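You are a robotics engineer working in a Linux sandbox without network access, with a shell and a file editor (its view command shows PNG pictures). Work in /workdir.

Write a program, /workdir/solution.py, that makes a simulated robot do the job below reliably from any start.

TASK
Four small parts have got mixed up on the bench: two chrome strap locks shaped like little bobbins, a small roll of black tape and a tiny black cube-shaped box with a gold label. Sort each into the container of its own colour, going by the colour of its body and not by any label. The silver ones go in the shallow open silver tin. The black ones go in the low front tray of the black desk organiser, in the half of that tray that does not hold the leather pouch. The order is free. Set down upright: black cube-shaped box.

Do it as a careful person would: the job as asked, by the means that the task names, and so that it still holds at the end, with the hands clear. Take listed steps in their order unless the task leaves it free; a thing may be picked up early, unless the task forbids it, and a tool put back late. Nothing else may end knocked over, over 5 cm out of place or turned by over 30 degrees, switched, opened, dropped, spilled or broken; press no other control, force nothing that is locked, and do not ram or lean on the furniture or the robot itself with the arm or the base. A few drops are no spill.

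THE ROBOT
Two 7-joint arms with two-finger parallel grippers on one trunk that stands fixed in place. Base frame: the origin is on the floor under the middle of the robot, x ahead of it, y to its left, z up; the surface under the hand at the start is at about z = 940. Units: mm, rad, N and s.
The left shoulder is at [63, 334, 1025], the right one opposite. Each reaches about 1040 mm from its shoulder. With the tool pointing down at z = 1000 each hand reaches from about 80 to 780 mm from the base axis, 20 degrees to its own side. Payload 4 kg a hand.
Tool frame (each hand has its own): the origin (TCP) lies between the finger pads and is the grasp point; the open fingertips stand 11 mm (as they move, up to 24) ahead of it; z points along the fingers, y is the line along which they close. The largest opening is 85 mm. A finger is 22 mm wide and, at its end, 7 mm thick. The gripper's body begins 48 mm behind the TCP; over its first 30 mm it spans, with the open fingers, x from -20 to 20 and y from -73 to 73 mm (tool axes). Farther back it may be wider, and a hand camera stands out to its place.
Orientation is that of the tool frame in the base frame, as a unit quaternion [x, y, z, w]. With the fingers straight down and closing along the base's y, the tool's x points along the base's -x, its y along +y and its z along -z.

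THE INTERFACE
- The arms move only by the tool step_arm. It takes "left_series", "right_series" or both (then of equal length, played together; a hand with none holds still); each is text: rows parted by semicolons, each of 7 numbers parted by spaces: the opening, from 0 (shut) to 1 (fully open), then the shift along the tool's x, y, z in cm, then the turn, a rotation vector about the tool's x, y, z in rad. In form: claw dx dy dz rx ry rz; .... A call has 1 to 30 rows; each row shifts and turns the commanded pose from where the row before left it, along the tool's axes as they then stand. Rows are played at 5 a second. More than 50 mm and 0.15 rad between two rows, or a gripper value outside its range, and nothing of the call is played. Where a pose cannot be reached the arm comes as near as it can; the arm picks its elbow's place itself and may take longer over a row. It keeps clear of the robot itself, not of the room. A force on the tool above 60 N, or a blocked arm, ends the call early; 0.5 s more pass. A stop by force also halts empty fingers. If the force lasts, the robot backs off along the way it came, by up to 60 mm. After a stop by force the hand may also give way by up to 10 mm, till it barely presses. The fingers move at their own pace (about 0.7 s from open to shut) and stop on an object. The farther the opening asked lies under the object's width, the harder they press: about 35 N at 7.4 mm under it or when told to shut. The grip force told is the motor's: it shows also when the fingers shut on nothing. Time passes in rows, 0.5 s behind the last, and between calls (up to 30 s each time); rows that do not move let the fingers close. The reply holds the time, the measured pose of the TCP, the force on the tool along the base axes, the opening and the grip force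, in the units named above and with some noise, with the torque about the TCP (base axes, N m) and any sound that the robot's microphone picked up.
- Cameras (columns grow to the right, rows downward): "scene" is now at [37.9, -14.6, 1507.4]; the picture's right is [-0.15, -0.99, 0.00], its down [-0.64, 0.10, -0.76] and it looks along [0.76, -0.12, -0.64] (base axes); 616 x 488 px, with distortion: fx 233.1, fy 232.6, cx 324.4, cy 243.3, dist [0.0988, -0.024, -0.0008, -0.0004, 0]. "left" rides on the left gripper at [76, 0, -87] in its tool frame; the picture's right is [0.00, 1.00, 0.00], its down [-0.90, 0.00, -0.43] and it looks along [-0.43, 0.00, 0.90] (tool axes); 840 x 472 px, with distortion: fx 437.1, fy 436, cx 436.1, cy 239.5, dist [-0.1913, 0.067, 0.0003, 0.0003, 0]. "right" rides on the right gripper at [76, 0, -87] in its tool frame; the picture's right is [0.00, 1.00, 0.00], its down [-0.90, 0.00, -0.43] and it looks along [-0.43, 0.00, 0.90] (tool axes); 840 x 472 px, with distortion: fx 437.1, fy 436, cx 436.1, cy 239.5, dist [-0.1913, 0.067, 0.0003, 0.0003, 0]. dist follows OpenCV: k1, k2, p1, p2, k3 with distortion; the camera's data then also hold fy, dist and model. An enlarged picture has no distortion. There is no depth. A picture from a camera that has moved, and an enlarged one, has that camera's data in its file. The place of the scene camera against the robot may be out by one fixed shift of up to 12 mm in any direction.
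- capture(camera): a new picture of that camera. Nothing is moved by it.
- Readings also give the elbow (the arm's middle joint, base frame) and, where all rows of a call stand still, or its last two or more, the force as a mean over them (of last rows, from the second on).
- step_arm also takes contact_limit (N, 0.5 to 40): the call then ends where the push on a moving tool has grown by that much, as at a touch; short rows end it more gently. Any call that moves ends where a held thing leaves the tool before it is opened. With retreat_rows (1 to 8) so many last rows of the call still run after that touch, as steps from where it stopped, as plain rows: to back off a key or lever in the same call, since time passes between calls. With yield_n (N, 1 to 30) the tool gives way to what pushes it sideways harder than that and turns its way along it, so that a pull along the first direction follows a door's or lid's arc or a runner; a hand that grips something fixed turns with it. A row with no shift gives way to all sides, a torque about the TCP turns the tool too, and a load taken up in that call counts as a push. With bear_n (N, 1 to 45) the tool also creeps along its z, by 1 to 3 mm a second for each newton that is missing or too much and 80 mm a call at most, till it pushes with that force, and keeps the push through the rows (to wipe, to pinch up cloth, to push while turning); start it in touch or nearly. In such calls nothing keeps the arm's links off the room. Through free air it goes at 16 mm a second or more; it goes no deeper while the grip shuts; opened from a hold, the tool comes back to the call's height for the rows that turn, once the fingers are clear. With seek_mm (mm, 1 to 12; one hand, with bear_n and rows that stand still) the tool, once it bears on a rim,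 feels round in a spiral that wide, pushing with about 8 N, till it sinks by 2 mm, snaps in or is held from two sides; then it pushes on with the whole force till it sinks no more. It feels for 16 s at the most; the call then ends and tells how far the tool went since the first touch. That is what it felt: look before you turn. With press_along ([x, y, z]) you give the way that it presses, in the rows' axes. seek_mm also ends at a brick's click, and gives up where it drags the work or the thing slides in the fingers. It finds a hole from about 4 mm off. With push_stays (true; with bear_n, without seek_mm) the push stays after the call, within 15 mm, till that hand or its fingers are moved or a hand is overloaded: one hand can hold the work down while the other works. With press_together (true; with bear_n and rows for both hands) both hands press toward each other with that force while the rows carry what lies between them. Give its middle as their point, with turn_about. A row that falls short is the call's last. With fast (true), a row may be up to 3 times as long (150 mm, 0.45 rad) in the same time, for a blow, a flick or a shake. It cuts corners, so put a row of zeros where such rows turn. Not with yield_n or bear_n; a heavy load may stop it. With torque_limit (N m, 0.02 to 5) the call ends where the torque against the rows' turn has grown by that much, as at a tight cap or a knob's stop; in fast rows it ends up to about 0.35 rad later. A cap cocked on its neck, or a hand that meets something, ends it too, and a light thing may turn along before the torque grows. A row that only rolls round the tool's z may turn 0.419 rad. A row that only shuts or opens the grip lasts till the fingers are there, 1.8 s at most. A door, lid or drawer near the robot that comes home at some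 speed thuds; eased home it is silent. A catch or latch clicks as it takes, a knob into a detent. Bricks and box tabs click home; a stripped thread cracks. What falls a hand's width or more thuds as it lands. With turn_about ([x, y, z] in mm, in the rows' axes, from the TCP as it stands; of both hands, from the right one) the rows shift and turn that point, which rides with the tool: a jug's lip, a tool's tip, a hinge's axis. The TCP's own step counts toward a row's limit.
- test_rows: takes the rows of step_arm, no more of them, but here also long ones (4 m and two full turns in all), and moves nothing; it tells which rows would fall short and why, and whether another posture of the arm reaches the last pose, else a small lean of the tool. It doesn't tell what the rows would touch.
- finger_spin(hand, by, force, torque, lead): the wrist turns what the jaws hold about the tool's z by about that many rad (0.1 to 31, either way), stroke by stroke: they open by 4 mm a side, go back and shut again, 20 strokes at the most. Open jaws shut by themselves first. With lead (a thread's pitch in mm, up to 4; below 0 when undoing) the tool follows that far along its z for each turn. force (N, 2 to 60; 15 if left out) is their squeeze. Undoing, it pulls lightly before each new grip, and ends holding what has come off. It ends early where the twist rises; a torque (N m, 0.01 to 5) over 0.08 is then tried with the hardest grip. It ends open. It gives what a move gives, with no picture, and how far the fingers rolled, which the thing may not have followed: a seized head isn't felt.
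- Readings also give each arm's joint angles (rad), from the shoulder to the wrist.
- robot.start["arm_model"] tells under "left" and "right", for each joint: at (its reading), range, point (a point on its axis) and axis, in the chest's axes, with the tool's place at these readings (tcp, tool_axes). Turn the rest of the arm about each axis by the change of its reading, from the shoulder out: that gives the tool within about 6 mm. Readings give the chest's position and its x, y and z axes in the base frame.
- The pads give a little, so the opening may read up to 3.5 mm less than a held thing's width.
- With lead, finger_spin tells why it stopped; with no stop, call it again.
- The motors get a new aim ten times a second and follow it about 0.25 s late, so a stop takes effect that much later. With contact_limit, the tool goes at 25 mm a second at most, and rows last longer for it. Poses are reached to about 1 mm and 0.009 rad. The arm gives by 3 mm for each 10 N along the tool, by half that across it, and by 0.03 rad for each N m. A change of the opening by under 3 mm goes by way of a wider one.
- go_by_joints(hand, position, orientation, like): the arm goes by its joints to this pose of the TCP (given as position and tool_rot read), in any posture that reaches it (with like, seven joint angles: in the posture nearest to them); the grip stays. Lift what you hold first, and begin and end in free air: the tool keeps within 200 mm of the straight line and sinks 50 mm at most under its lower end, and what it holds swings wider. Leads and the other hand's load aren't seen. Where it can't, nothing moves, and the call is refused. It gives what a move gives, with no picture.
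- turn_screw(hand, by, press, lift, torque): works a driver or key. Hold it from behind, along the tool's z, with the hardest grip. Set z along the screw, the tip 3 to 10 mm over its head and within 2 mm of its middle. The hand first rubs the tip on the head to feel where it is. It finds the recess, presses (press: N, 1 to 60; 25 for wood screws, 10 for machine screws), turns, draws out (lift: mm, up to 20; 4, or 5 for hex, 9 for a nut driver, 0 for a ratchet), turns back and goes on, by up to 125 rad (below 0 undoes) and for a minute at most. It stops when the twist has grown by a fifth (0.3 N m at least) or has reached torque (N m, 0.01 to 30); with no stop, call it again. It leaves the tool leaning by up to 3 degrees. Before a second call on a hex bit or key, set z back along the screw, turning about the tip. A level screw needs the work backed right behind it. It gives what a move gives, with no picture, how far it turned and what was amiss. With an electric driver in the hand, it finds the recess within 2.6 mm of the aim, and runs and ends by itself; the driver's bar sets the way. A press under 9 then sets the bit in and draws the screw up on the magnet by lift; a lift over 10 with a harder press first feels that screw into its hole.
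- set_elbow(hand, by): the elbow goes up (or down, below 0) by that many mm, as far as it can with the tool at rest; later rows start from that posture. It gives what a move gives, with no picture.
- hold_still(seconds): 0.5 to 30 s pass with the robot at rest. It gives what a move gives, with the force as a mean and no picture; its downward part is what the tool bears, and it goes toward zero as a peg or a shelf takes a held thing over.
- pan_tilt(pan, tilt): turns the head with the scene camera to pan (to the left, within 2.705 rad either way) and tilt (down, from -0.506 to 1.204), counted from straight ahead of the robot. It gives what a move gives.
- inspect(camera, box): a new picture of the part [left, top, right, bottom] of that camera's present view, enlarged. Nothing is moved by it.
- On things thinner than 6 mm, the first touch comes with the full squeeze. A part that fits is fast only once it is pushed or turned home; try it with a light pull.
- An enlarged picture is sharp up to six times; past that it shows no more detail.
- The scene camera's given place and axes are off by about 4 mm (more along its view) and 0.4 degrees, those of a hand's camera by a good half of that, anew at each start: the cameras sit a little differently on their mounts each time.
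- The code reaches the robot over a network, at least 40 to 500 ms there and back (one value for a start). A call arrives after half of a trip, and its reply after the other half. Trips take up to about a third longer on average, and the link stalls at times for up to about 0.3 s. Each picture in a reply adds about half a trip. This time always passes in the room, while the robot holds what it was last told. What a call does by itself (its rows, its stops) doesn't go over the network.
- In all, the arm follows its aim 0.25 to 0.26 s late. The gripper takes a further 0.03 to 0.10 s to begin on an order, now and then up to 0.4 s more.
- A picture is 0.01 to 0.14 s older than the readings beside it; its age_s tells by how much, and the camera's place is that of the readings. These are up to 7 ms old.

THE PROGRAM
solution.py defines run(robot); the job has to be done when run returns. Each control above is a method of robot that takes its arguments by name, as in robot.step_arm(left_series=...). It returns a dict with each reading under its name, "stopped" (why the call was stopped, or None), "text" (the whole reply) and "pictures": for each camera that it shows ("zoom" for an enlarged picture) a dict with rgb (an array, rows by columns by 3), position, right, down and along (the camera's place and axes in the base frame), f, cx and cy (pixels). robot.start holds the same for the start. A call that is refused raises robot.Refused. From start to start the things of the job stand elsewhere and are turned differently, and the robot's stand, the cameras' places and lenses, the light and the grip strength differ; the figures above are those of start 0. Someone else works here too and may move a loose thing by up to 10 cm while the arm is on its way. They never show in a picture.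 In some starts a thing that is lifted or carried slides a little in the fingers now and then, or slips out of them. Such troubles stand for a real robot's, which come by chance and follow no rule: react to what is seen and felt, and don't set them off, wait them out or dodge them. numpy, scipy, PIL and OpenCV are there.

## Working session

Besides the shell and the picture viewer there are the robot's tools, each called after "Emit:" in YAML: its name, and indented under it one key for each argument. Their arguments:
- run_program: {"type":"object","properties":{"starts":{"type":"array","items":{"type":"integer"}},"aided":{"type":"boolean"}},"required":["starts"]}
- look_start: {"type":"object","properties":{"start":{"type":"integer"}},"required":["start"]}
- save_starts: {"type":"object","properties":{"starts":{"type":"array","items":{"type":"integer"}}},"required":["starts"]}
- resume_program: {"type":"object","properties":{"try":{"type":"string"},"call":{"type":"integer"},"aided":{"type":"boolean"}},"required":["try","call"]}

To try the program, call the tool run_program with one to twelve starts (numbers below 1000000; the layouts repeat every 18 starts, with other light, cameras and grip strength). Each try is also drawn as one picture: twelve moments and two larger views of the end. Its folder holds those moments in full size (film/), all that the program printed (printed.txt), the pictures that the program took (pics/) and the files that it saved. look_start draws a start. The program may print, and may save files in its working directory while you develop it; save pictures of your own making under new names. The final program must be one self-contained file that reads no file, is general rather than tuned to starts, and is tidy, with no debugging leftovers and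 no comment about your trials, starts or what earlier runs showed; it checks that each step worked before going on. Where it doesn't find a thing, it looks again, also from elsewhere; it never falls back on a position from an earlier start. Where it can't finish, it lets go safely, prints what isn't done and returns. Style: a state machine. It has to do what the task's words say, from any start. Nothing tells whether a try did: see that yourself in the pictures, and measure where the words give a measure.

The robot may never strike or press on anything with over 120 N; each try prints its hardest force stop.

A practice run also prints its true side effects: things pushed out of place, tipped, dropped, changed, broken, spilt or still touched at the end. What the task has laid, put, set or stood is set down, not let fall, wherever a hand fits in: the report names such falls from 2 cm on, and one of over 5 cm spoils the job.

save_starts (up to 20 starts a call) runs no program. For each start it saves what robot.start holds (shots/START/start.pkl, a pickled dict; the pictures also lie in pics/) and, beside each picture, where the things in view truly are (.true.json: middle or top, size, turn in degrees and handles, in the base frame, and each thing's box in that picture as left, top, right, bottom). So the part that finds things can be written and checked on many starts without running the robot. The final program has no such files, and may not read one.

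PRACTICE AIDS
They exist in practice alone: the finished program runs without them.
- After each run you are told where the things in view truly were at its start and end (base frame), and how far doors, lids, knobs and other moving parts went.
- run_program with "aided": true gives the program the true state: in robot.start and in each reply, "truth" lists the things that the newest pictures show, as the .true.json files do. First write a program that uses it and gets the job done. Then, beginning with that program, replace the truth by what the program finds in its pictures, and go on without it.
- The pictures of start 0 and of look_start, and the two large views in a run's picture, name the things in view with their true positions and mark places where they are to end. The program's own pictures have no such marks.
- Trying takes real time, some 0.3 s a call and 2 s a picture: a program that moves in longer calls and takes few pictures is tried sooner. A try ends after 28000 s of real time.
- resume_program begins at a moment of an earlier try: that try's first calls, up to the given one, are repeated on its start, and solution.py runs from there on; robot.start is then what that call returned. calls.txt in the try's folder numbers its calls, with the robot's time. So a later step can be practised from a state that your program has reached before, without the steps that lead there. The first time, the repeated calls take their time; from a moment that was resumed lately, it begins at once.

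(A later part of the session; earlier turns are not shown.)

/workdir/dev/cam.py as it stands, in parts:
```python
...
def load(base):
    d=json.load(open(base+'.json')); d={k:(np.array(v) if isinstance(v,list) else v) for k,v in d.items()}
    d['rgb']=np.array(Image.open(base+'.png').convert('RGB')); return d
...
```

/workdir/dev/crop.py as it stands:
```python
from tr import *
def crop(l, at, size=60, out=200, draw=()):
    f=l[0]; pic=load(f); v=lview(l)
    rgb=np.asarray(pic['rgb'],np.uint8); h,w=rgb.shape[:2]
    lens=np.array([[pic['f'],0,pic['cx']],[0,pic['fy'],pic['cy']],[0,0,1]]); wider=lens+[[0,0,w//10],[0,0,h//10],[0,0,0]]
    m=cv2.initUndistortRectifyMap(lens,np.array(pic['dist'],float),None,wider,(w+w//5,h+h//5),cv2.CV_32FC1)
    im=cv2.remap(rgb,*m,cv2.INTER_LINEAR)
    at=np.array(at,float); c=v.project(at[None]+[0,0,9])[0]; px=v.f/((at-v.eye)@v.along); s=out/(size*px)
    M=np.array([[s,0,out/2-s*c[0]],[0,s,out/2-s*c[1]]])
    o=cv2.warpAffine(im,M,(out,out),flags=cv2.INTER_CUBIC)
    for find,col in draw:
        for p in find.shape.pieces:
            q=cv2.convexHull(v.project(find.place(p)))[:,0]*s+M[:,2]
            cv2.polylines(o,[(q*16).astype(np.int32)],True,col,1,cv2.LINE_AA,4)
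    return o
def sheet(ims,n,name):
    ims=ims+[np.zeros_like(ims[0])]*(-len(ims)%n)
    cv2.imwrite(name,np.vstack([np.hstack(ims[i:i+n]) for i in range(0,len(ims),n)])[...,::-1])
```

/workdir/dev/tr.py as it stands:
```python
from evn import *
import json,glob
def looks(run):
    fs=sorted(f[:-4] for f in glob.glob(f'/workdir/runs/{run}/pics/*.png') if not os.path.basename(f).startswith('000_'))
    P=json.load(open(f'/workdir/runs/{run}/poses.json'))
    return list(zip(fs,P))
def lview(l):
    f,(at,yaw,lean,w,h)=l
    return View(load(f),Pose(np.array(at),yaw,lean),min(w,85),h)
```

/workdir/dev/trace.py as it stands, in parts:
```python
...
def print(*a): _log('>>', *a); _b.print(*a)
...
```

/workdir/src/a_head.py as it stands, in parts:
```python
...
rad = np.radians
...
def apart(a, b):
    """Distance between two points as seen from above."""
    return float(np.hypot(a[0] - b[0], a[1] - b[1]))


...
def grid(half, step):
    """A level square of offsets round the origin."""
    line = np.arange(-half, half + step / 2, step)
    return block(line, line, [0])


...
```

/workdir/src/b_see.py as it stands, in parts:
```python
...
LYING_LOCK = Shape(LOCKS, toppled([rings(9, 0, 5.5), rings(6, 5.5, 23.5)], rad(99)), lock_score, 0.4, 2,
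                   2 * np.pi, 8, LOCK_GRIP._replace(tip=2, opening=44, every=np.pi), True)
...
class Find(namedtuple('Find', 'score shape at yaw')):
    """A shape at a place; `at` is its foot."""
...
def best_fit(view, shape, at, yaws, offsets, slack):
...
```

Emit:
run_program:
  starts: [0,1,4,6,9,13,16]
  aided: true

```text
start 0: the program ran to its end; ended at 118 s after 59 calls; force stops 0; side effects: none; picture: runs/021_start0/film.png
truly, at the start (base frame, mm): chrome strap lock middle [302.0, -126.0, 952.0], turned -149.0 degrees; pick tin middle [558.0, -22.0, 950.0], turned -1.0 degrees; chrome strap lock middle [427.0, -81.0, 952.0], turned 67.0 degrees; roll of black tape middle [317.0, -263.0, 949.0], turned 43.0 degrees; organiser front tray top [766.0, 260.0, 944.0], turned 0.0 degrees; black shim box middle [470.0, -220.0, 959.0], turned 0.0 degrees; seventh string fine tuner middle [368.0, 138.0, 1011.0], turned to -0.0 degrees (shut -900.0, open 900.0); sixth string fine tuner middle [378.0, 137.0, 1010.0], turned to -0.0 degrees (shut -900.0, open 900.0); fifth string fine tuner middle [389.0, 136.0, 1010.0], turned to -0.0 degrees (shut -900.0, open 900.0); fourth string fine tuner middle [399.0, 135.0, 1010.0], turned to -0.0 degrees (shut -900.0, open 900.0); third string fine tuner middle [410.0, 134.0, 1010.0], turned to -0.0 degrees (shut -900.0, open 900.0); second string fine tuner middle [420.0, 132.0, 1010.0], turned to -0.0 degrees (shut -900.0, open 900.0); first string fine tuner middle [431.0, 131.0, 1011.0], turned to -0.0 degrees (shut -900.0, open 900.0); floating bridge middle [401.0, 157.0, 1002.0], turned to 0.0 degrees (shut 0.0, open 11.0); tremolo arm middle [506.0, 172.0, 1040.0], turned to 0.1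 degrees (shut 0.0, open -100.0); guitar volume knob middle [485.0, 164.0, 1009.0], turned to 0.0 degrees (shut 0.0, open 300.0)
truly, at the end (base frame, mm): chrome strap lock middle [450.0, -112.0, 948.0], turned -47.0 degrees; pick tin middle [558.0, -22.0, 950.0], turned -1.0 degrees; chrome strap lock middle [345.0, -108.0, 952.0], turned 65.0 degrees; roll of black tape middle [317.0, -263.0, 949.0], turned 43.0 degrees; organiser front tray top [766.0, 260.0, 944.0], turned 0.0 degrees; black shim box middle [470.0, -220.0, 959.0], turned 0.0 degrees; black shim box lid middle [470.0, -220.0, 981.0], turned 0.0 degrees; red lead plug middle [530.0, -308.0, 947.0], turned 0.0 degrees; high e string middle [453.0, 491.0, 1055.0], slid to -0.0 (shut 0.0, open 3.0); electric guitar middle [427.0, 546.0, 1024.0], turned -4.0 degrees; high b string middle [444.0, 492.0, 1055.0], slid to -0.0 (shut 0.0, open 3.0); third string middle [436.0, 493.0, 1055.0], slid to -0.0 (shut 0.0, open 3.0); fourth string middle [427.0, 493.0, 1055.0], slid to -0.0 (shut 0.0, open 3.0); tremolo arm middle [506.0, 172.0, 1040.0], turned to 0.1 degrees (shut 0.0, open -100.0); fifth string middle [418.0, 494.0, 1055.0], slid to -0.0 (shut 0.0, open 3.0); low e string middle [410.0, 494.0, 1055.0], slid to -0.0 (shut 0.0, open 3.0)
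truly, parts that move: seventh string fine tuner turns from -900 (shut) to 900 (open) degrees: -0 at the start, -0 to -0 on the way, -0 at the end; sixth string fine tuner turns from -900 (shut) to 900 (open) degrees: -0 at the start, -0 to -0 on the way, -0 at the end; fifth string fine tuner turns from -900 (shut) to 900 (open) degrees: -0 at the start, -0 to -0 on the way, -0 at the end; fourth string fine tuner turns from -900 (shut) to 900 (open) degrees: -0 at the start, -0 to -0 on the way, -0 at the end; third string fine tuner turns from -900 (shut) to 900 (open) degrees: -0 at the start, -0 to -0 on the way, -0 at the end; second string fine tuner turns from -900 (shut) to 900 (open) degrees: -0 at the start, -0 to -0 on the way, -0 at the end; first string fine tuner turns from -900 (shut) to 900 (open) degrees: -0 at the start, -0 to -0 on the way, -0 at the end; floating bridge turns from 0 (shut) to 11 (open) degrees: 0 at the start, 0 to 0 on the way, 0 at the end
drop 1 [ 380. -120. 1032.] -> [344.0, -140.0, 948.0] 99 -23.0
drop 2 [ 441. -119. 1025.] -> [450.0, -112.0, 948.0] 99 -47.0
stop 3 the fingers met something
stop 4 the fingers missed the strap lock

start 1: the program ran to its end; ended at 125 s after 73 calls; force stops 0; side effects: none; picture: runs/021_start1/film.png
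truly, at the start (base frame, mm): chrome strap lock middle [261.0, -125.0, 952.0], turned -92.0 degrees; pick tin middle [521.0, -92.0, 950.0], turned 169.0 degrees; chrome strap lock middle [190.0, -331.0, 952.0], turned 22.0 degrees; roll of black tape middle [332.0, -137.0, 949.0], turned 100.0 degrees; organiser front tray top [716.0, 210.0, 944.0], turned 0.0 degrees; black shim box middle [420.0, -270.0, 959.0], turned 0.0 degrees; tremolo arm middle [456.0, 122.0, 1040.0], turned to 0.1 degrees (shut 0.0, open -100.0); guitar tone knob middle [469.0, 68.0, 1004.0], turned to 300.0 degrees (shut 0.0, open 300.0); guitar volume knob middle [435.0, 114.0, 1009.0], turned to 0.0 degrees (shut 0.0, open 300.0); first string fine tuner middle [381.0, 81.0, 1011.0], turned to -0.0 degrees (shut -900.0, open 900.0); pickup switch middle [463.0, 142.0, 1014.0], turned to 30.0 degrees (shut -30.0, open 30.0); second string fine tuner middle [370.0, 82.0, 1010.0], turned to -0.0 degrees (shut -900.0, open 900.0); third string fine tuner middle [360.0, 84.0, 1010.0], turned to -0.0 degrees (shut -900.0, open 900.0); fourth string fine tuner middle [349.0, 85.0, 1010.0], turned to -0.0 degrees (shut -900.0, open 900.0); fifth string fine tuner middle [339.0, 86.0, 1010.0], turned to -0.0 degrees (shut -900.0, open 900.0); floating bridge middle [351.0, 107.0, 1002.0], turned to 0.0 degrees (shut 0.0, open 11.0)
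truly, at the end (base frame, mm): chrome strap lock middle [201.0, -132.0, 952.0], turned -86.0 degrees; pick tin middle [522.0, -81.0, 950.0], turned 156.0 degrees; chrome strap lock middle [547.0, -86.0, 952.0], turned 142.0 degrees; roll of black tape middle [332.0, -137.0, 949.0], turned 100.0 degrees; organiser front tray top [716.0, 210.0, 944.0], turned 0.0 degrees; black shim box middle [420.0, -270.0, 959.0], turned 0.0 degrees; purple block battery middle [480.0, -170.0, 948.0], turned 20.0 degrees; guitar tone knob middle [469.0, 68.0, 1004.0], turned to 300.0 degrees (shut 0.0, open 300.0); scrap of clear film middle [503.0, 36.0, 945.0], turned 20.0 degrees; high e string middle [403.0, 441.0, 1055.0], slid to -0.0 (shut 0.0, open 3.0); high b string middle [394.0, 442.0, 1055.0], slid to -0.0 (shut 0.0, open 3.0); third string middle [386.0, 443.0, 1055.0], slid to -0.0 (shut 0.0, open 3.0); blue bench tuner middle [598.0, -235.0, 958.0], turned -90.0 degrees; fourth string middle [377.0, 443.0, 1055.0], slid to -0.0 (shut 0.0, open 3.0); tuner battery lid middle [635.0, -235.0, 978.0], turned to -0.0 degrees (shut 0.0, open 110.0); fifth string middle [368.0, 444.0, 1055.0], slid to -0.0 (shut 0.0, open 3.0)
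truly, parts that move: tremolo arm turns from 0 (shut) to -100 (open) degrees: 0.1 at the start, 0.1 to 0.1 on the way, 0.1 at the end; guitar tone knob turns from 0 (shut) to 300 (open) degrees: 300 at the start, 300 to 300 on the way, 300 at the end; guitar volume knob turns from 0 (shut) to 300 (open) degrees: 0 at the start, 0 to 0 on the way, 0 at the end; first string fine tuner turns from -900 (shut) to 900 (open) degrees: -0 at the start, -0 to -0 on the way, -0 at the end; pickup switch turns from -30 (shut) to 30 (open) degrees: 30 at the start, 30 to 30 on the way, 30 at the end; second string fine tuner turns from -900 (shut) to 900 (open) degrees: -0 at the start, -0 to -0 on the way, -0 at the end; third string fine tuner turns from -900 (shut) to 900 (open) degrees: -0 at the start, -0 to -0 on the way, -0 at the end; fourth string fine tuner turns from -900 (shut) to 900 (open) degrees: -0 at the start, -0 to -0 on the way, -0 at the end
stop 1 the fingers missed the strap lock
drop 2 [ 275. -262. 1032.] -> [232.0, -290.0, 948.0] 99 -130.0
drop 3 [ 341. -203. 1026.] -> [332.0, -197.0, 948.0] 99 171.0

start 4: the program ran to its end; ended at 91 s after 42 calls; force stops 0; side effects: none; picture: runs/021_start4/film.png
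truly, at the start (base frame, mm): chrome strap lock middle [327.0, -174.0, 952.0], turned -146.0 degrees; pick tin middle [644.0, -96.0, 950.0], turned -28.0 degrees; chrome strap lock middle [353.0, -263.0, 952.0], turned -78.0 degrees; roll of black tape middle [255.0, -118.0, 949.0], turned 37.0 degrees; organiser front tray top [716.0, 210.0, 944.0], turned 0.0 degrees; black shim box middle [420.0, -270.0, 959.0], turned 0.0 degrees; black shim box lid middle [420.0, -270.0, 981.0], turned 0.0 degrees; red lead plug middle [480.0, -358.0, 947.0], turned 0.0 degrees; first string fine tuner middle [381.0, 81.0, 1011.0], turned to -0.0 degrees (shut -900.0, open 900.0); second string fine tuner middle [370.0, 82.0, 1010.0], turned to -0.0 degrees (shut -900.0, open 900.0); tremolo arm middle [456.0, 122.0, 1040.0], turned to 0.1 degrees (shut 0.0, open -100.0); third string fine tuner middle [360.0, 84.0, 1010.0], turned to -0.0 degrees (shut -900.0, open 900.0); fourth string fine tuner middle [349.0, 85.0, 1010.0], turned to -0.0 degrees (shut -900.0, open 900.0); fifth string fine tuner middle [339.0, 86.0, 1010.0], turned to -0.0 degrees (shut -900.0, open 900.0); sixth string fine tuner middle [328.0, 87.0, 1010.0], turned to -0.0 degrees (shut -900.0, open 900.0); seventh string fine tuner middle [318.0, 88.0, 1011.0], turned to -0.0 degrees (shut -900.0, open 900.0)
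truly, at the end (base frame, mm): chrome strap lock middle [454.0, -148.0, 948.0], turned -87.0 degrees; pick tin middle [644.0, -96.0, 950.0], turned -28.0 degrees; chrome strap lock middle [394.0, -192.0, 952.0], turned -71.0 degrees; roll of black tape middle [255.0, -118.0, 949.0], turned 37.0 degrees; organiser front tray top [716.0, 210.0, 944.0], turned 0.0 degrees; black shim box middle [420.0, -270.0, 959.0], turned 0.0 degrees; black shim box lid middle [420.0, -270.0, 981.0], turned 0.0 degrees; high e string middle [403.0, 441.0, 1055.0], slid to -0.0 (shut 0.0, open 3.0); high b string middle [394.0, 442.0, 1055.0], slid to -0.0 (shut 0.0, open 3.0); red lead plug middle [480.0, -358.0, 947.0], turned 0.0 degrees; third string middle [386.0, 443.0, 1055.0], slid to -0.0 (shut 0.0, open 3.0); tuner input socket middle [538.0, -270.0, 958.0], turned to 0.0 degrees (shut 0.0, open 360.0); fourth string middle [377.0, 443.0, 1055.0], slid to -0.0 (shut 0.0, open 3.0); fifth string middle [368.0, 444.0, 1055.0], slid to -0.0 (shut 0.0, open 3.0); tuner power key middle [577.0, -279.0, 977.0], slid to -0.0 (shut 0.0, open 2.0); low e string middle [360.0, 444.0, 1055.0], slid to -0.0 (shut 0.0, open 3.0)
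truly, parts that move: first string fine tuner turns from -900 (shut) to 900 (open) degrees: -0 at the start, -0 to -0 on the way, -0 at the end; second string fine tuner turns from -900 (shut) to 900 (open) degrees: -0 at the start, -0 to -0 on the way, -0 at the end; tremolo arm turns from 0 (shut) to -100 (open) degrees: 0.1 at the start, 0.1 to 0.1 on the way, 0.1 at the end; third string fine tuner turns from -900 (shut) to 900 (open) degrees: -0 at the start, -0 to -0 on the way, -0 at the end; fourth string fine tuner turns from -900 (shut) to 900 (open) degrees: -0 at the start, -0 to -0 on the way, -0 at the end; fifth string fine tuner turns from -900 (shut) to 900 (open) degrees: -0 at the start, -0 to -0 on the way, -0 at the end; sixth string fine tuner turns from -900 (shut) to 900 (open) degrees: -0 at the start, -0 to -0 on the way, -0 at the end; seventh string fine tuner turns from -900 (shut) to 900 (open) degrees: -0 at the start, -0 to -0 on the way, -0 at the end
stop 1 the fingers missed the strap lock
drop 2 [ 429. -140. 1033.] -> [454.0, -148.0, 948.0] 99 -87.0
stop 3 the fingers met something

start 6: the program ran to its end; ended at 163 s after 111 calls; force stops 0; side effects: none; picture: runs/021_start6/film.png
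truly, at the start (base frame, mm): chrome strap lock middle [381.0, -58.0, 952.0], turned 82.0 degrees; pick tin middle [723.0, -59.0, 950.0], turned 34.0 degrees; chrome strap lock middle [463.0, -182.0, 952.0], turned 125.0 degrees; roll of black tape middle [338.0, -144.0, 949.0], turned 162.0 degrees; black shim box middle [520.0, -220.0, 959.0], turned 0.0 degrees; seventh string fine tuner middle [418.0, 138.0, 1011.0], turned to -0.0 degrees (shut -900.0, open 900.0); sixth string fine tuner middle [428.0, 137.0, 1010.0], turned to -0.0 degrees (shut -900.0, open 900.0); fifth string fine tuner middle [439.0, 136.0, 1010.0], turned to -0.0 degrees (shut -900.0, open 900.0); fourth string fine tuner middle [449.0, 135.0, 1010.0], turned to -0.0 degrees (shut -900.0, open 900.0); third string fine tuner middle [460.0, 134.0, 1010.0], turned to -0.0 degrees (shut -900.0, open 900.0); second string fine tuner middle [470.0, 132.0, 1010.0], turned to -0.0 degrees (shut -900.0, open 900.0); floating bridge middle [451.0, 157.0, 1002.0], turned to 0.0 degrees (shut 0.0, open 11.0); first string fine tuner middle [481.0, 131.0, 1011.0], turned to -0.0 degrees (shut -900.0, open 900.0); strap button middle [443.0, 58.0, 966.0], turned to -0.0 degrees (shut 0.0, open 360.0); pale green cloth middle [342.0, 41.0, 949.0], its own corners [[354.0, 79.0, 945.0], [390.0, 48.0, 965.0], [334.0, -10.0, 943.0], [290.0, 36.0, 946.0]], 98% lying open; guitar volume knob middle [535.0, 164.0, 1009.0], turned to 0.0 degrees (shut 0.0, open 300.0)
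truly, at the end (base frame, mm): chrome strap lock middle [736.0, -54.0, 952.0], turned -86.0 degrees; pick tin middle [722.0, -61.0, 950.0], turned 35.0 degrees; chrome strap lock middle [705.0, -72.0, 956.0], turned 165.0 degrees; roll of black tape middle [338.0, -144.0, 949.0], turned 162.0 degrees; organiser front tray top [816.0, 260.0, 944.0], turned 0.0 degrees; black shim box middle [520.0, -220.0, 959.0], turned 0.0 degrees; guitar tone knob middle [569.0, 118.0, 1004.0], turned to 300.0 degrees (shut 0.0, open 300.0); purple block battery middle [580.0, -120.0, 948.0], turned 20.0 degrees; tremolo arm middle [556.0, 172.0, 1040.0], turned to 0.1 degrees (shut 0.0, open -100.0); guitar volume knob middle [535.0, 164.0, 1009.0], turned to 0.0 degrees (shut 0.0, open 300.0); electric guitar middle [477.0, 546.0, 1024.0], turned -4.0 degrees; first string fine tuner middle [481.0, 131.0, 1011.0], turned to -0.0 degrees (shut -900.0, open 900.0); high b string middle [494.0, 492.0, 1055.0], slid to -0.0 (shut 0.0, open 3.0); third string middle [486.0, 493.0, 1055.0], slid to -0.0 (shut 0.0, open 3.0); pickup switch middle [563.0, 192.0, 1014.0], turned to 30.0 degrees (shut -30.0, open 30.0); high e string middle [503.0, 491.0, 1055.0], slid to -0.0 (shut 0.0, open 3.0)
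truly, parts that move: seventh string fine tuner turns from -900 (shut) to 900 (open) degrees: -0 at the start, -0 to -0 on the way, -0 at the end; sixth string fine tuner turns from -900 (shut) to 900 (open) degrees: -0 at the start, -0 to -0 on the way, -0 at the end; fifth string fine tuner turns from -900 (shut) to 900 (open) degrees: -0 at the start, -0 to -0 on the way, -0 at the end; fourth string fine tuner turns from -900 (shut) to 900 (open) degrees: -0 at the start, -0 to -0 on the way, -0 at the end; third string fine tuner turns from -900 (shut) to 900 (open) degrees: -0 at the start, -0 to -0 on the way, -0 at the end; second string fine tuner turns from -900 (shut) to 900 (open) degrees: -0 at the start, -0 to -0 on the way, -0 at the end; floating bridge turns from 0 (shut) to 11 (open) degrees: 0 at the start, 0 to 0 on the way, 0 at the end; first string fine tuner turns from -900 (shut) to 900 (open) degrees: -0 at the start, -0 to -0 on the way, -0 at the end
drop 1 [ 545.  -68. 1034.] -> [540.0, -83.0, 952.0] 0 147.0
drop 2 [ 550.  -68. 1034.] -> [545.0, -66.0, 952.0] 0 163.0
drop 4 [ 550.  -67. 1034.] -> [628.0, -39.0, 948.0] 99 84.0
drop 5 [ 622.  -49. 1027.] -> [686.0, -7.0, 948.0] 99 -74.0

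start 9: the program ran to its end; ended at 180 s after 119 calls; force stops 0; side effects: none; picture: runs/021_start9/film.png
truly, at the start (base frame, mm): chrome strap lock middle [287.0, -179.0, 952.0], turned 143.0 degrees; pick tin middle [355.0, -91.0, 950.0], turned 28.0 degrees; chrome strap lock middle [301.0, -363.0, 952.0], turned -50.0 degrees; roll of black tape middle [215.0, -171.0, 949.0], turned 2.0 degrees; organiser front tray top [716.0, 260.0, 944.0], turned 0.0 degrees; black shim box middle [420.0, -220.0, 959.0], turned 0.0 degrees; first string fine tuner middle [381.0, 131.0, 1011.0], turned to -0.0 degrees (shut -900.0, open 900.0); second string fine tuner middle [370.0, 132.0, 1010.0], turned to -0.0 degrees (shut -900.0, open 900.0); third string fine tuner middle [360.0, 134.0, 1010.0], turned to -0.0 degrees (shut -900.0, open 900.0); fourth string fine tuner middle [349.0, 135.0, 1010.0], turned to -0.0 degrees (shut -900.0, open 900.0); fifth string fine tuner middle [339.0, 136.0, 1010.0], turned to -0.0 degrees (shut -900.0, open 900.0); sixth string fine tuner middle [328.0, 137.0, 1010.0], turned to -0.0 degrees (shut -900.0, open 900.0); seventh string fine tuner middle [318.0, 138.0, 1011.0], turned to -0.0 degrees (shut -900.0, open 900.0); tremolo arm middle [456.0, 172.0, 1040.0], turned to 0.1 degrees (shut 0.0, open -100.0); floating bridge middle [351.0, 157.0, 1002.0], turned to 0.0 degrees (shut 0.0, open 11.0); guitar tone knob middle [469.0, 118.0, 1004.0], turned to 300.0 degrees (shut 0.0, open 300.0)
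truly, at the end (base frame, mm): chrome strap lock middle [367.0, -76.0, 952.0], turned 67.0 degrees; pick tin middle [355.0, -90.0, 950.0], turned 29.0 degrees; chrome strap lock middle [340.0, -96.0, 956.0], turned -4.0 degrees; roll of black tape middle [215.0, -171.0, 949.0], turned 2.0 degrees; organiser front tray top [716.0, 260.0, 944.0], turned 0.0 degrees; black shim box middle [420.0, -220.0, 959.0], turned 0.0 degrees; black shim box lid middle [420.0, -220.0, 981.0], turned 0.0 degrees; ribbed cream cloth middle [349.0, 28.0, 949.0], its own corners [[290.0, 70.0, 956.0], [428.0, 36.0, 947.0], [406.0, -26.0, 945.0], [270.0, 25.0, 946.0]], 92% lying open; purple block battery middle [480.0, -120.0, 948.0], turned 20.0 degrees; strap button middle [343.0, 58.0, 966.0], turned to -0.0 degrees (shut 0.0, open 360.0); pale green cloth middle [242.0, 41.0, 949.0], its own corners [[254.0, 79.0, 945.0], [290.0, 48.0, 965.0], [234.0, -10.0, 943.0], [190.0, 36.0, 946.0]], 98% lying open; tremolo arm middle [456.0, 172.0, 1040.0], turned to 0.1 degrees (shut 0.0, open -100.0); first string fine tuner middle [381.0, 131.0, 1011.0], turned to -0.0 degrees (shut -900.0, open 900.0); second string fine tuner middle [370.0, 132.0, 1010.0], turned to -0.0 degrees (shut -900.0, open 900.0); third string fine tuner middle [360.0, 134.0, 1010.0], turned to -0.0 degrees (shut -900.0, open 900.0); high e string middle [403.0, 491.0, 1055.0], slid to -0.0 (shut 0.0, open 3.0)
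truly, parts that move: first string fine tuner turns from -900 (shut) to 900 (open) degrees: -0 at the start, -0 to -0 on the way, -0 at the end; second string fine tuner turns from -900 (shut) to 900 (open) degrees: -0 at the start, -0 to -0 on the way, -0 at the end; third string fine tuner turns from -900 (shut) to 900 (open) degrees: -0 at the start, -0 to -0 on the way, -0 at the end; fourth string fine tuner turns from -900 (shut) to 900 (open) degrees: -0 at the start, -0 to -0 on the way, -0 at the end; fifth string fine tuner turns from -900 (shut) to 900 (open) degrees: -0 at the start, -0 to -0 on the way, -0 at the end; sixth string fine tuner turns from -900 (shut) to 900 (open) degrees: -0 at the start, -0 to -0 on the way, -0 at the end; seventh string fine tuner turns from -900 (shut) to 900 (open) degrees: -0 at the start, -0 to -0 on the way, -0 at the end; tremolo arm turns from 0 (shut) to -100 (open) degrees: 0.1 at the start, 0.1 to 0.1 on the way, 0.1 at the end
drop 1 [ 301. -338. 1032.] -> [274.0, -338.0, 948.0] 99 -148.0
drop 2 [ 327. -201. 1026.] -> [381.0, -189.0, 952.0] 0 -34.0
drop 4 [ 299. -176. 1033.] -> [255.0, -251.0, 948.0] 99 157.0
drop 5 [ 294. -217. 1026.] -> [289.0, -204.0, 948.0] 99 160.0

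start 13: the program ran to its end; ended at 198 s after 105 calls; force stops 0; side effects: none; picture: runs/021_start13/film.png
truly, at the start (base frame, mm): chrome strap lock middle [508.0, 34.0, 952.0], turned 116.0 degrees; pick tin middle [692.0, -1.0, 950.0], turned -42.0 degrees; chrome strap lock middle [430.0, -177.0, 952.0], turned -104.0 degrees; roll of black tape middle [318.0, -187.0, 949.0], turned -64.0 degrees; organiser front tray top [766.0, 310.0, 944.0], turned 0.0 degrees; black shim box middle [470.0, -170.0, 959.0], turned 0.0 degrees; black shim box lid middle [470.0, -170.0, 981.0], turned 0.0 degrees; seventh string fine tuner middle [368.0, 188.0, 1011.0], turned to -0.0 degrees (shut -900.0, open 900.0); sixth string fine tuner middle [378.0, 187.0, 1010.0], turned to -0.0 degrees (shut -900.0, open 900.0); fifth string fine tuner middle [389.0, 186.0, 1010.0], turned to -0.0 degrees (shut -900.0, open 900.0); fourth string fine tuner middle [399.0, 185.0, 1010.0], turned to -0.0 degrees (shut -900.0, open 900.0); third string fine tuner middle [410.0, 184.0, 1010.0], turned to -0.0 degrees (shut -900.0, open 900.0); second string fine tuner middle [420.0, 182.0, 1010.0], turned to -0.0 degrees (shut -900.0, open 900.0); first string fine tuner middle [431.0, 181.0, 1011.0], turned to -0.0 degrees (shut -900.0, open 900.0); floating bridge middle [401.0, 207.0, 1002.0], turned to 0.0 degrees (shut 0.0, open 11.0); tremolo arm middle [506.0, 222.0, 1040.0], turned to 0.1 degrees (shut 0.0, open -100.0)
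truly, at the end (base frame, mm): chrome strap lock middle [678.0, 11.0, 956.0], turned -109.0 degrees; pick tin middle [692.0, -1.0, 950.0], turned -42.0 degrees; chrome strap lock middle [637.0, -45.0, 948.0], turned -109.0 degrees; roll of black tape middle [318.0, -187.0, 949.0], turned -64.0 degrees; organiser front tray top [766.0, 310.0, 944.0], turned 0.0 degrees; black shim box middle [470.0, -170.0, 959.0], turned 0.0 degrees; tremolo arm middle [506.0, 222.0, 1040.0], turned to 0.1 degrees (shut 0.0, open -100.0); black shim box lid middle [470.0, -170.0, 981.0], turned 0.0 degrees; pickup switch middle [513.0, 242.0, 1014.0], turned to 30.0 degrees (shut -30.0, open 30.0); red lead plug middle [530.0, -258.0, 947.0], turned 0.0 degrees; electric guitar middle [427.0, 596.0, 1024.0], turned -4.0 degrees; guitar volume knob middle [485.0, 214.0, 1009.0], turned to 0.0 degrees (shut 0.0, open 300.0); first string fine tuner middle [431.0, 181.0, 1011.0], turned to -0.0 degrees (shut -900.0, open 900.0); floating bridge middle [401.0, 207.0, 1002.0], turned to 0.0 degrees (shut 0.0, open 11.0); second string fine tuner middle [420.0, 182.0, 1010.0], turned to -0.0 degrees (shut -900.0, open 900.0); third string fine tuner middle [410.0, 184.0, 1010.0], turned to -0.0 degrees (shut -900.0, open 900.0)
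truly, parts that move: seventh string fine tuner turns from -900 (shut) to 900 (open) degrees: -0 at the start, -0 to -0 on the way, -0 at the end; sixth string fine tuner turns from -900 (shut) to 900 (open) degrees: -0 at the start, -0 to -0 on the way, -0 at the end; fifth string fine tuner turns from -900 (shut) to 900 (open) degrees: -0 at the start, -0 to -0 on the way, -0 at the end; fourth string fine tuner turns from -900 (shut) to 900 (open) degrees: -0 at the start, -0 to -0 on the way, -0 at the end; third string fine tuner turns from -900 (shut) to 900 (open) degrees: -0 at the start, -0 to -0 on the way, -0 at the end; second string fine tuner turns from -900 (shut) to 900 (open) degrees: -0 at the start, -0 to -0 on the way, -0 at the end; first string fine tuner turns from -900 (shut) to 900 (open) degrees: -0 at the start, -0 to -0 on the way, -0 at the end; floating bridge turns from 0 (shut) to 11 (open) degrees: 0 at the start, 0 to 0 on the way, 0 at the end
drop 1 [ 508.  -24. 1034.] -> [503.0, -25.0, 952.0] 0 -121.0
drop 2 [ 533.  -18. 1035.] -> [529.0, -22.0, 952.0] 0 -124.0
drop 4 [ 458.  -40. 1034.] -> [506.0, -47.0, 948.0] 99 42.0
drop 5 [ 540.  -15. 1027.] -> [589.0, -18.0, 948.0] 99 -133.0
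stop 6 stopped in row 5 (right hand): the held thing left the tool; the commanded pose is now the measured one

start 16: the program ran to its end; ended at 96 s after 53 calls; force stops 0; side effects: none; picture: runs/021_start16/film.png
truly, at the start (base frame, mm): chrome strap lock middle [346.0, -187.0, 952.0], turned 35.0 degrees; pick tin middle [828.0, -145.0, 950.0], turned -82.0 degrees; chrome strap lock middle [388.0, -321.0, 952.0], turned 41.0 degrees; roll of black tape middle [298.0, -110.0, 949.0], turned -92.0 degrees; organiser front tray top [816.0, 260.0, 944.0], turned 0.0 degrees; black shim box middle [520.0, -220.0, 959.0], turned 0.0 degrees; seventh string fine tuner middle [418.0, 138.0, 1011.0], turned to -0.0 degrees (shut -900.0, open 900.0); sixth string fine tuner middle [428.0, 137.0, 1010.0], turned to -0.0 degrees (shut -900.0, open 900.0); fifth string fine tuner middle [439.0, 136.0, 1010.0], turned to -0.0 degrees (shut -900.0, open 900.0); fourth string fine tuner middle [449.0, 135.0, 1010.0], turned to -0.0 degrees (shut -900.0, open 900.0); third string fine tuner middle [460.0, 134.0, 1010.0], turned to -0.0 degrees (shut -900.0, open 900.0); second string fine tuner middle [470.0, 132.0, 1010.0], turned to -0.0 degrees (shut -900.0, open 900.0); first string fine tuner middle [481.0, 131.0, 1011.0], turned to -0.0 degrees (shut -900.0, open 900.0); floating bridge middle [451.0, 157.0, 1002.0], turned to 0.0 degrees (shut 0.0, open 11.0); strap button middle [443.0, 58.0, 966.0], turned to -0.0 degrees (shut 0.0, open 360.0); strap button screw middle [443.0, 56.0, 965.0], turned to 0.0 degrees (shut 0.0, open 720.0)
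truly, at the end (base frame, mm): chrome strap lock middle [496.0, -104.0, 948.0], turned 133.0 degrees; pick tin middle [828.0, -145.0, 950.0], turned -82.0 degrees; chrome strap lock middle [601.0, -300.0, 948.0], turned 12.0 degrees; roll of black tape middle [298.0, -110.0, 949.0], turned -92.0 degrees; organiser front tray top [816.0, 260.0, 944.0], turned 0.0 degrees; black shim box middle [520.0, -220.0, 959.0], turned 0.0 degrees; black shim box lid middle [520.0, -220.0, 981.0], turned 0.0 degrees; electric guitar middle [477.0, 546.0, 1024.0], turned -4.0 degrees; high b string middle [494.0, 492.0, 1055.0], slid to -0.0 (shut 0.0, open 3.0); third string middle [486.0, 493.0, 1055.0], slid to -0.0 (shut 0.0, open 3.0); high e string middle [503.0, 491.0, 1055.0], slid to -0.0 (shut 0.0, open 3.0); fourth string middle [477.0, 493.0, 1055.0], slid to -0.0 (shut 0.0, open 3.0); fifth string middle [468.0, 494.0, 1055.0], slid to -0.0 (shut 0.0, open 3.0); low e string middle [460.0, 494.0, 1055.0], slid to -0.0 (shut 0.0, open 3.0); low b string middle [451.0, 495.0, 1055.0], slid to -0.0 (shut 0.0, open 3.0); tremolo arm middle [556.0, 172.0, 1040.0], turned to 0.1 degrees (shut 0.0, open -100.0)
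truly, parts that move: seventh string fine tuner turns from -900 (shut) to 900 (open) degrees: -0 at the start, -0 to -0 on the way, -0 at the end; sixth string fine tuner turns from -900 (shut) to 900 (open) degrees: -0 at the start, -0 to -0 on the way, -0 at the end; fifth string fine tuner turns from -900 (shut) to 900 (open) degrees: -0 at the start, -0 to -0 on the way, -0 at the end; fourth string fine tuner turns from -900 (shut) to 900 (open) degrees: -0 at the start, -0 to -0 on the way, -0 at the end; third string fine tuner turns from -900 (shut) to 900 (open) degrees: -0 at the start, -0 to -0 on the way, -0 at the end; second string fine tuner turns from -900 (shut) to 900 (open) degrees: -0 at the start, -0 to -0 on the way, -0 at the end; first string fine tuner turns from -900 (shut) to 900 (open) degrees: -0 at the start, -0 to -0 on the way, -0 at the end; floating bridge turns from 0 (shut) to 11 (open) degrees: 0 at the start, 0 to 0 on the way, 0 at the end
drop 1 [ 440. -128. 1033.] -> [496.0, -104.0, 948.0] 99 133.0
drop 3 [ 599. -243. 1034.] -> [601.0, -300.0, 948.0] 99 6.0
stop 4 the fingers missed the strap lock
```

```bash
cd /workdir; for s in 0 4 16; do grep -B7 ">> stop" runs/021_start$s/log.txt | cut -c1-175 | sed 's/ q \[.*\]//' | grep -v "look #" | tail -12; echo; done; tail -22 runs/021_start1/log.txt | sed 's/ q \[.*\]//' | cut -c1-150 | grep -v "look #"|head -12; grep -B6 ">> stop" runs/021_start13/log.txt | sed 's/ q \[.*\]//' | cut -c1-190
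```

```text
    move right t=93.7 goal [ 437 -117 1042] y20 l8 at [ 438 -114 1042] y20 l8 w 43.8 g 0.1 F [0.7, -0.4, -0.5] 
    move right t=95.8 goal [ 443 -115  998] y20 l8 at [ 443 -116  997] y20 l8 w 43.8 g 0.1 F [-0.5, -0.6, 0.1] 
GRASP
    move right t=98.7 goal [ 447 -113  968] y20 l8 at [ 447 -114  980] y20 l8 w 43.7 g 0.1 F [0.5, 0.3, -0.4] stopped in row 7 (r
>> stop 3 the fingers met something
--
    move right t=107.1 goal [ 425  -80 1004] y-30 l0 at [ 424  -79 1003] y-30 l0 w 40.0 g 0.2 F [0.0, -0.4, -0.4] 
GRASP
    move right t=110.0 goal [425 -80 974] y-30 l0 at [425 -79 973] y-30 l0 w 39.6 g 0.0 F [-0.1, 0.8, 0.0] 
    grip right t=111.4 goal (2,) at [425 -79 974] y-30 l0 w 1.6 g 0.1 F [0.3, -0.7, 0.3] 
    grip right t=112.8 goal (40,) at [425 -79 974] y-30 l0 w 39.3 g 0.2 F [-0.7, 0.8, -0.3] 
>> stop 4 the fingers missed the strap lock

    move right t=47.8 goal [ 353 -264 1004] y-30 l0 at [ 355 -264 1003] y-30 l0 w 39.8 g 0.1 F [-0.1, -0.5, -0.1] 
GRASP
    move right t=50.2 goal [ 353 -264  974] y-30 l0 at [ 354 -264  974] y-30 l0 w 39.8 g 0.0 F [1.1, -0.2, 0.6] 
    grip right t=51.5 goal (2,) at [ 354 -264  974] y-30 l0 w 2.6 g 0.2 F [0.6, -0.6, 0.0] 
    grip right t=52.8 goal (40,) at [ 354 -264  974] y-30 l0 w 40.4 g 0.1 F [0.0, -0.5, -0.4] 
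>> stop 1 the fingers missed the strap lock
--
    move right t=83.2 goal [ 454 -148 1042] y0 l0 at [ 456 -148 1044] y0 l0 w 44.5 g 0.1 F [-0.2, 0.4, 0.0] 
    move right t=84.8 goal [ 454 -148  997] y0 l0 at [ 454 -149  996] y0 l0 w 44.5 g 0.1 F [-0.5, -0.5, 0.6] 
GRASP
    move right t=87.2 goal [ 454 -148  967] y0 l0 at [ 454 -148  979] y0 l0 w 44.3 g 0.1 F [0.9, 1.2, 1.3] stopped in row 7 (righ
>> stop 3 the fingers met something

    move right t=84.8 goal [ 597 -278  996] y-80 l24 at [ 596 -278  996] y-80 l24 w 44.0 g 0.0 F [0.0, -0.3, 0.6] 
GRASP
    move right t=87.6 goal [ 599 -290  969] y-80 l24 at [ 600 -288  973] y-80 l24 w 44.0 g 0.5 F [-0.4, 0.9, 1.6] stopped in row 
    move right t=88.4 goal [ 599 -287  976] y-80 l24 at [ 599 -287  976] y-80 l24 w 44.0 g 0.2 F [0.0, -1.0, -0.2] 
    grip right t=89.6 goal (2,) at [ 598 -287  976] y-80 l24 w 1.9 g 0.3 F [-1.1, 1.6, 2.2] 
    grip right t=90.8 goal (44,) at [ 599 -287  975] y-80 l24 w 44.3 g 0.0 F [-0.4, -0.3, -0.1] 
>> stop 4 the fingers missed the strap lock

    move right t=99.6 goal [ 332 -197  997] y-100 l0 at [ 331 -196  996] y-100 l0 w 43.5 g 0.1 F [0.1, -0.4, -0.4] 
GRASP
    move right t=102.1 goal [ 332 -197  967] y-100 l0 at [ 332 -196  969] y-100 l-0 w 43.5 g 0.1 F [0.1, 1.3, 0.2] 
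    grip right t=103.4 goal (2,) at [ 332 -196  969] y-100 l-0 w 17.9 g 42.5 F [0.3, -0.6, -0.5] 
    move right t=104.9 goal [ 332 -197 1025] y-100 l0 at [ 332 -198 1027] y-100 l-0 w 17.9 g 42.6 F [0.1, -0.3, -0.6] 
CARRY
    move right t=108.0 goal [ 501  -90 1025] y-15 l0 at [ 501  -91 1026] y-15 l-0 w 17.9 g 42.7 F [-0.4, 0.1, -0.7] 
    move right t=109.2 goal [501 -90 996] y-15 l0 at [499 -90 997] y-15 l-0 w 17.9 g 42.1 F [0.6, 0.3, 0.0] 
SET_DOWN
    move right t=110.7 goal [501 -90 985] y-15 l0 at [501 -90 984] y-15 l-0 w 17.9 g 42.8 F [0.1, 0.4, 0.3] 
    move right t=113.0 goal [501 -90 959] y-15 l0 at [502 -90 973] y-15 l-0 w 17.9 g 43.3 F [-0.8, -0.9, -0.2] stopped in row 8 (right hand): the forc
    grip right t=114.2 goal (26.9,) at [502 -90 973] y-15 l-0 w 26.4 g 0.1 F [0.0, 0.4, 0.3] 
    move right t=186.2 goal [577  -8 998] y-40 l16 at [579  -7 994] y-40 l16 w 44.4 g 0.2 F [-0.4, -0.1, -0.3] 
    look #34
GRASP
    move right t=189.0 goal [584 -14 969] y-40 l16 at [585 -16 969] y-40 l16 w 44.4 g 0.0 F [0.2, 0.5, -0.4] 
    grip right t=190.3 goal (2,) at [584 -15 969] y-40 l16 w 18.2 g 27.9 F [1.1, 0.2, 0.3] 
    move right t=192.6 goal [ 571   -3 1027] y-40 l16 at [ 571   -4 1026] y-40 l16 w 2.8 g 0.0 F [1.0, 0.8, -0.7] stopped in row 5 (right hand): the held thing left the tool; the commanded p
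>> stop 6 stopped in row 5 (right hand): the held thing left the tool; the commanded pose is now the measured one
```

```bash
cd /workdir/dev; cat > ds.py <<'E'
from crop import *
def cases():
    out=[]
    for s in (0,1,4,6,9,13,16):
        run=f'021_start{s}'; L=looks(run); R=json.load(open(f'/workdir/runs/{run}/rec.json'))
        drops={}
        for line in open(f'/workdir/runs/{run}/printed.txt'):
            if line.startswith('drop'):
                k=int(line.split()[1]); drops[k]=eval(line.split('->')[1].split(']')[0]+']')
        for k,c in drops.items():
            rs=[r for r in R if r['case']==k]
            vs=[(r['tag'],L[r['n']-1],min(r['locks'],key=lambda t:apart(t['centre'],c))) for r in rs if r['locks']]
            out.append((s,k,vs))
    return out
def tins():
    out=[]
    for s in (0,1,4,6,9,13,16):
        run=f'021_start{s}'; L=looks(run); R=json.load(open(f'/workdir/runs/{run}/rec.json'))
        for r in R:
            if r['tag'] in('verify','tin'): out.append((s,r['case'],r['tag'],L[r['n']-1],[t for t in r['locks'] if apart(t['centre'],r['tin'][0])<50],r['tin']))
    return out
E
python3 - <<'E'
from ds import *
ims=[]
for s,k,vs in cases():
    t=vs[-1][2]
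    print(s,k,[v[0][0] for v in vs],vs[1][2]['centre'],t['centre'],t['tilt'],t['yaw'])
    if t['tilt']>50 and len(ims)<32:
        for tag,l,t in (vs[1],vs[-2],vs[-1],vs[3]):
            f=Find(1,LYING_LOCK,np.r_[t['centre'][:2],940],rad(t['yaw']))
            ims.append(crop(l,f.at,70,150))
sheet(ims,8,'/tmp/a.png')
E
```

```text
0 1 ['l', 'v', 'v', 'v', 'h', 'n'] [344.0, -140.0, 948.0] [344.0, -140.0, 948.0] 99 -23.0
0 2 ['l', 'v', 'v', 'v', 'h', 'n'] [450.0, -112.0, 948.0] [450.0, -112.0, 948.0] 99 -47.0
1 2 ['l', 'v', 'v', 'v', 'h', 'n'] [232.0, -290.0, 948.0] [232.0, -290.0, 948.0] 99 -130.0
1 3 ['l', 'v', 'v', 'v', 'h', 'n'] [332.0, -197.0, 948.0] [332.0, -197.0, 948.0] 99 171.0
4 2 ['l', 'v', 'v', 'v', 'h', 'n'] [454.0, -148.0, 948.0] [454.0, -148.0, 948.0] 99 -87.0
6 1 ['l', 'v', 'v', 'v', 'h', 'n'] [540.0, -83.0, 952.0] [540.0, -83.0, 952.0] 0 147.0
6 2 ['l', 'v', 'v', 'v', 'h', 'n'] [545.0, -66.0, 952.0] [545.0, -66.0, 952.0] 0 163.0
6 4 ['l', 'v', 'v', 'h', 'n'] [628.0, -39.0, 948.0] [628.0, -39.0, 948.0] 99 84.0
6 5 ['l', 'v', 'v', 'h', 'n'] [686.0, -7.0, 948.0] [686.0, -7.0, 948.0] 99 -74.0
9 1 ['l', 'v', 'v', 'v', 'h', 'n'] [274.0, -338.0, 948.0] [274.0, -338.0, 948.0] 99 -148.0
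9 2 ['l', 'v', 'v', 'v', 'h', 'n'] [381.0, -189.0, 952.0] [381.0, -189.0, 952.0] 0 -34.0
9 4 ['l', 'v', 'v', 'v', 'h', 'n'] [255.0, -251.0, 948.0] [255.0, -251.0, 948.0] 99 157.0
9 5 ['l', 'v', 'v', 'v', 'h', 'n'] [289.0, -204.0, 948.0] [289.0, -204.0, 948.0] 99 160.0
13 1 ['l', 'v', 'v', 'v', 'h', 'n'] [503.0, -25.0, 952.0] [503.0, -25.0, 952.0] 0 -121.0
13 2 ['l', 'v', 'v', 'v', 'h', 'n'] [529.0, -22.0, 952.0] [529.0, -22.0, 952.0] 0 -124.0
13 4 ['l', 'v', 'v', 'v', 'h', 'n'] [506.0, -47.0, 948.0] [506.0, -47.0, 948.0] 99 42.0
13 5 ['l', 'v', 'v', 'h', 'n'] [589.0, -18.0, 948.0] [589.0, -18.0, 948.0] 99 -133.0
16 1 ['l', 'v', 'v', 'v'] [496.0, -104.0, 948.0] [496.0, -104.0, 948.0] 99 133.0
16 3 ['l', 'v', 'v', 'v', 'h', 'n'] [601.0, -300.0, 948.0] [601.0, -300.0, 948.0] 99 6.0
```

View /tmp/a.png

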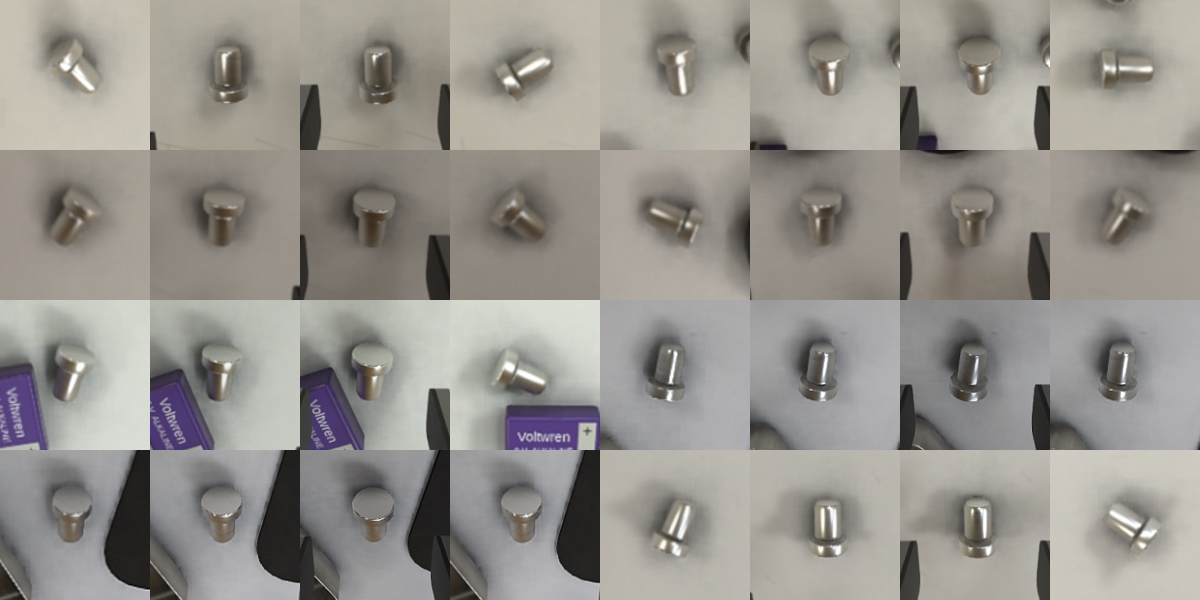

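```bash
cd /workdir/dev; cat > ly.py <<'E'
from ds import *
import pickle
def lying_yaw(views,c):
    S=LYING_LOCK._replace(score=chrome_score); yaws=rad(np.arange(0,360,5))
    tot=[sum(best_fit(v,S,c,[y],grid(2,1),2).score for v in views) for y in yaws]
    return yaws[np.argmax(tot)]
D=[]
for s,k,vs in cases():
    t=vs[-1][2]; c=np.r_[t['centre'][:2],940.]
    views=[(tag,l,lview(l)) for tag,l,_ in vs]
    D.append(dict(s=s,k=k,c=c,lying=t['tilt']>50,views=views))
E
python3 - <<'E'
from ly import *
ims=[]
for d in D:
    if not d['lying']: continue
    y=lying_yaw([v for _,_,v in d['views'][1:]],d['c']); print(d['s'],d['k'],round(np.degrees(y)),end=' | ')
    if len(ims)<15:
        f=Find(1,LYING_LOCK,d['c'],y)
        for i in (1,3,-1): ims.append(crop(d['views'][i][1],f.at,44,240,[(f,(255,0,0))]))
sheet(ims,5,'/tmp/a.png')
print(np.vstack(LYING_LOCK.pieces).min(0),np.vstack(LYING_LOCK.pieces).max(0))
E
```

```text
0 1 60 | 0 2 20 | 1 2 325 | 1 3 260 | 4 2 355 | 6 4 185 | 6 5 15 | 9 1 145 | 9 4 70 | 9 5 260 | 13 4 305 | 13 5 140 | 16 1 55 | 16 3 95 | [-13.01  -9.     0.  ] [12.54  9.   18.64]
```

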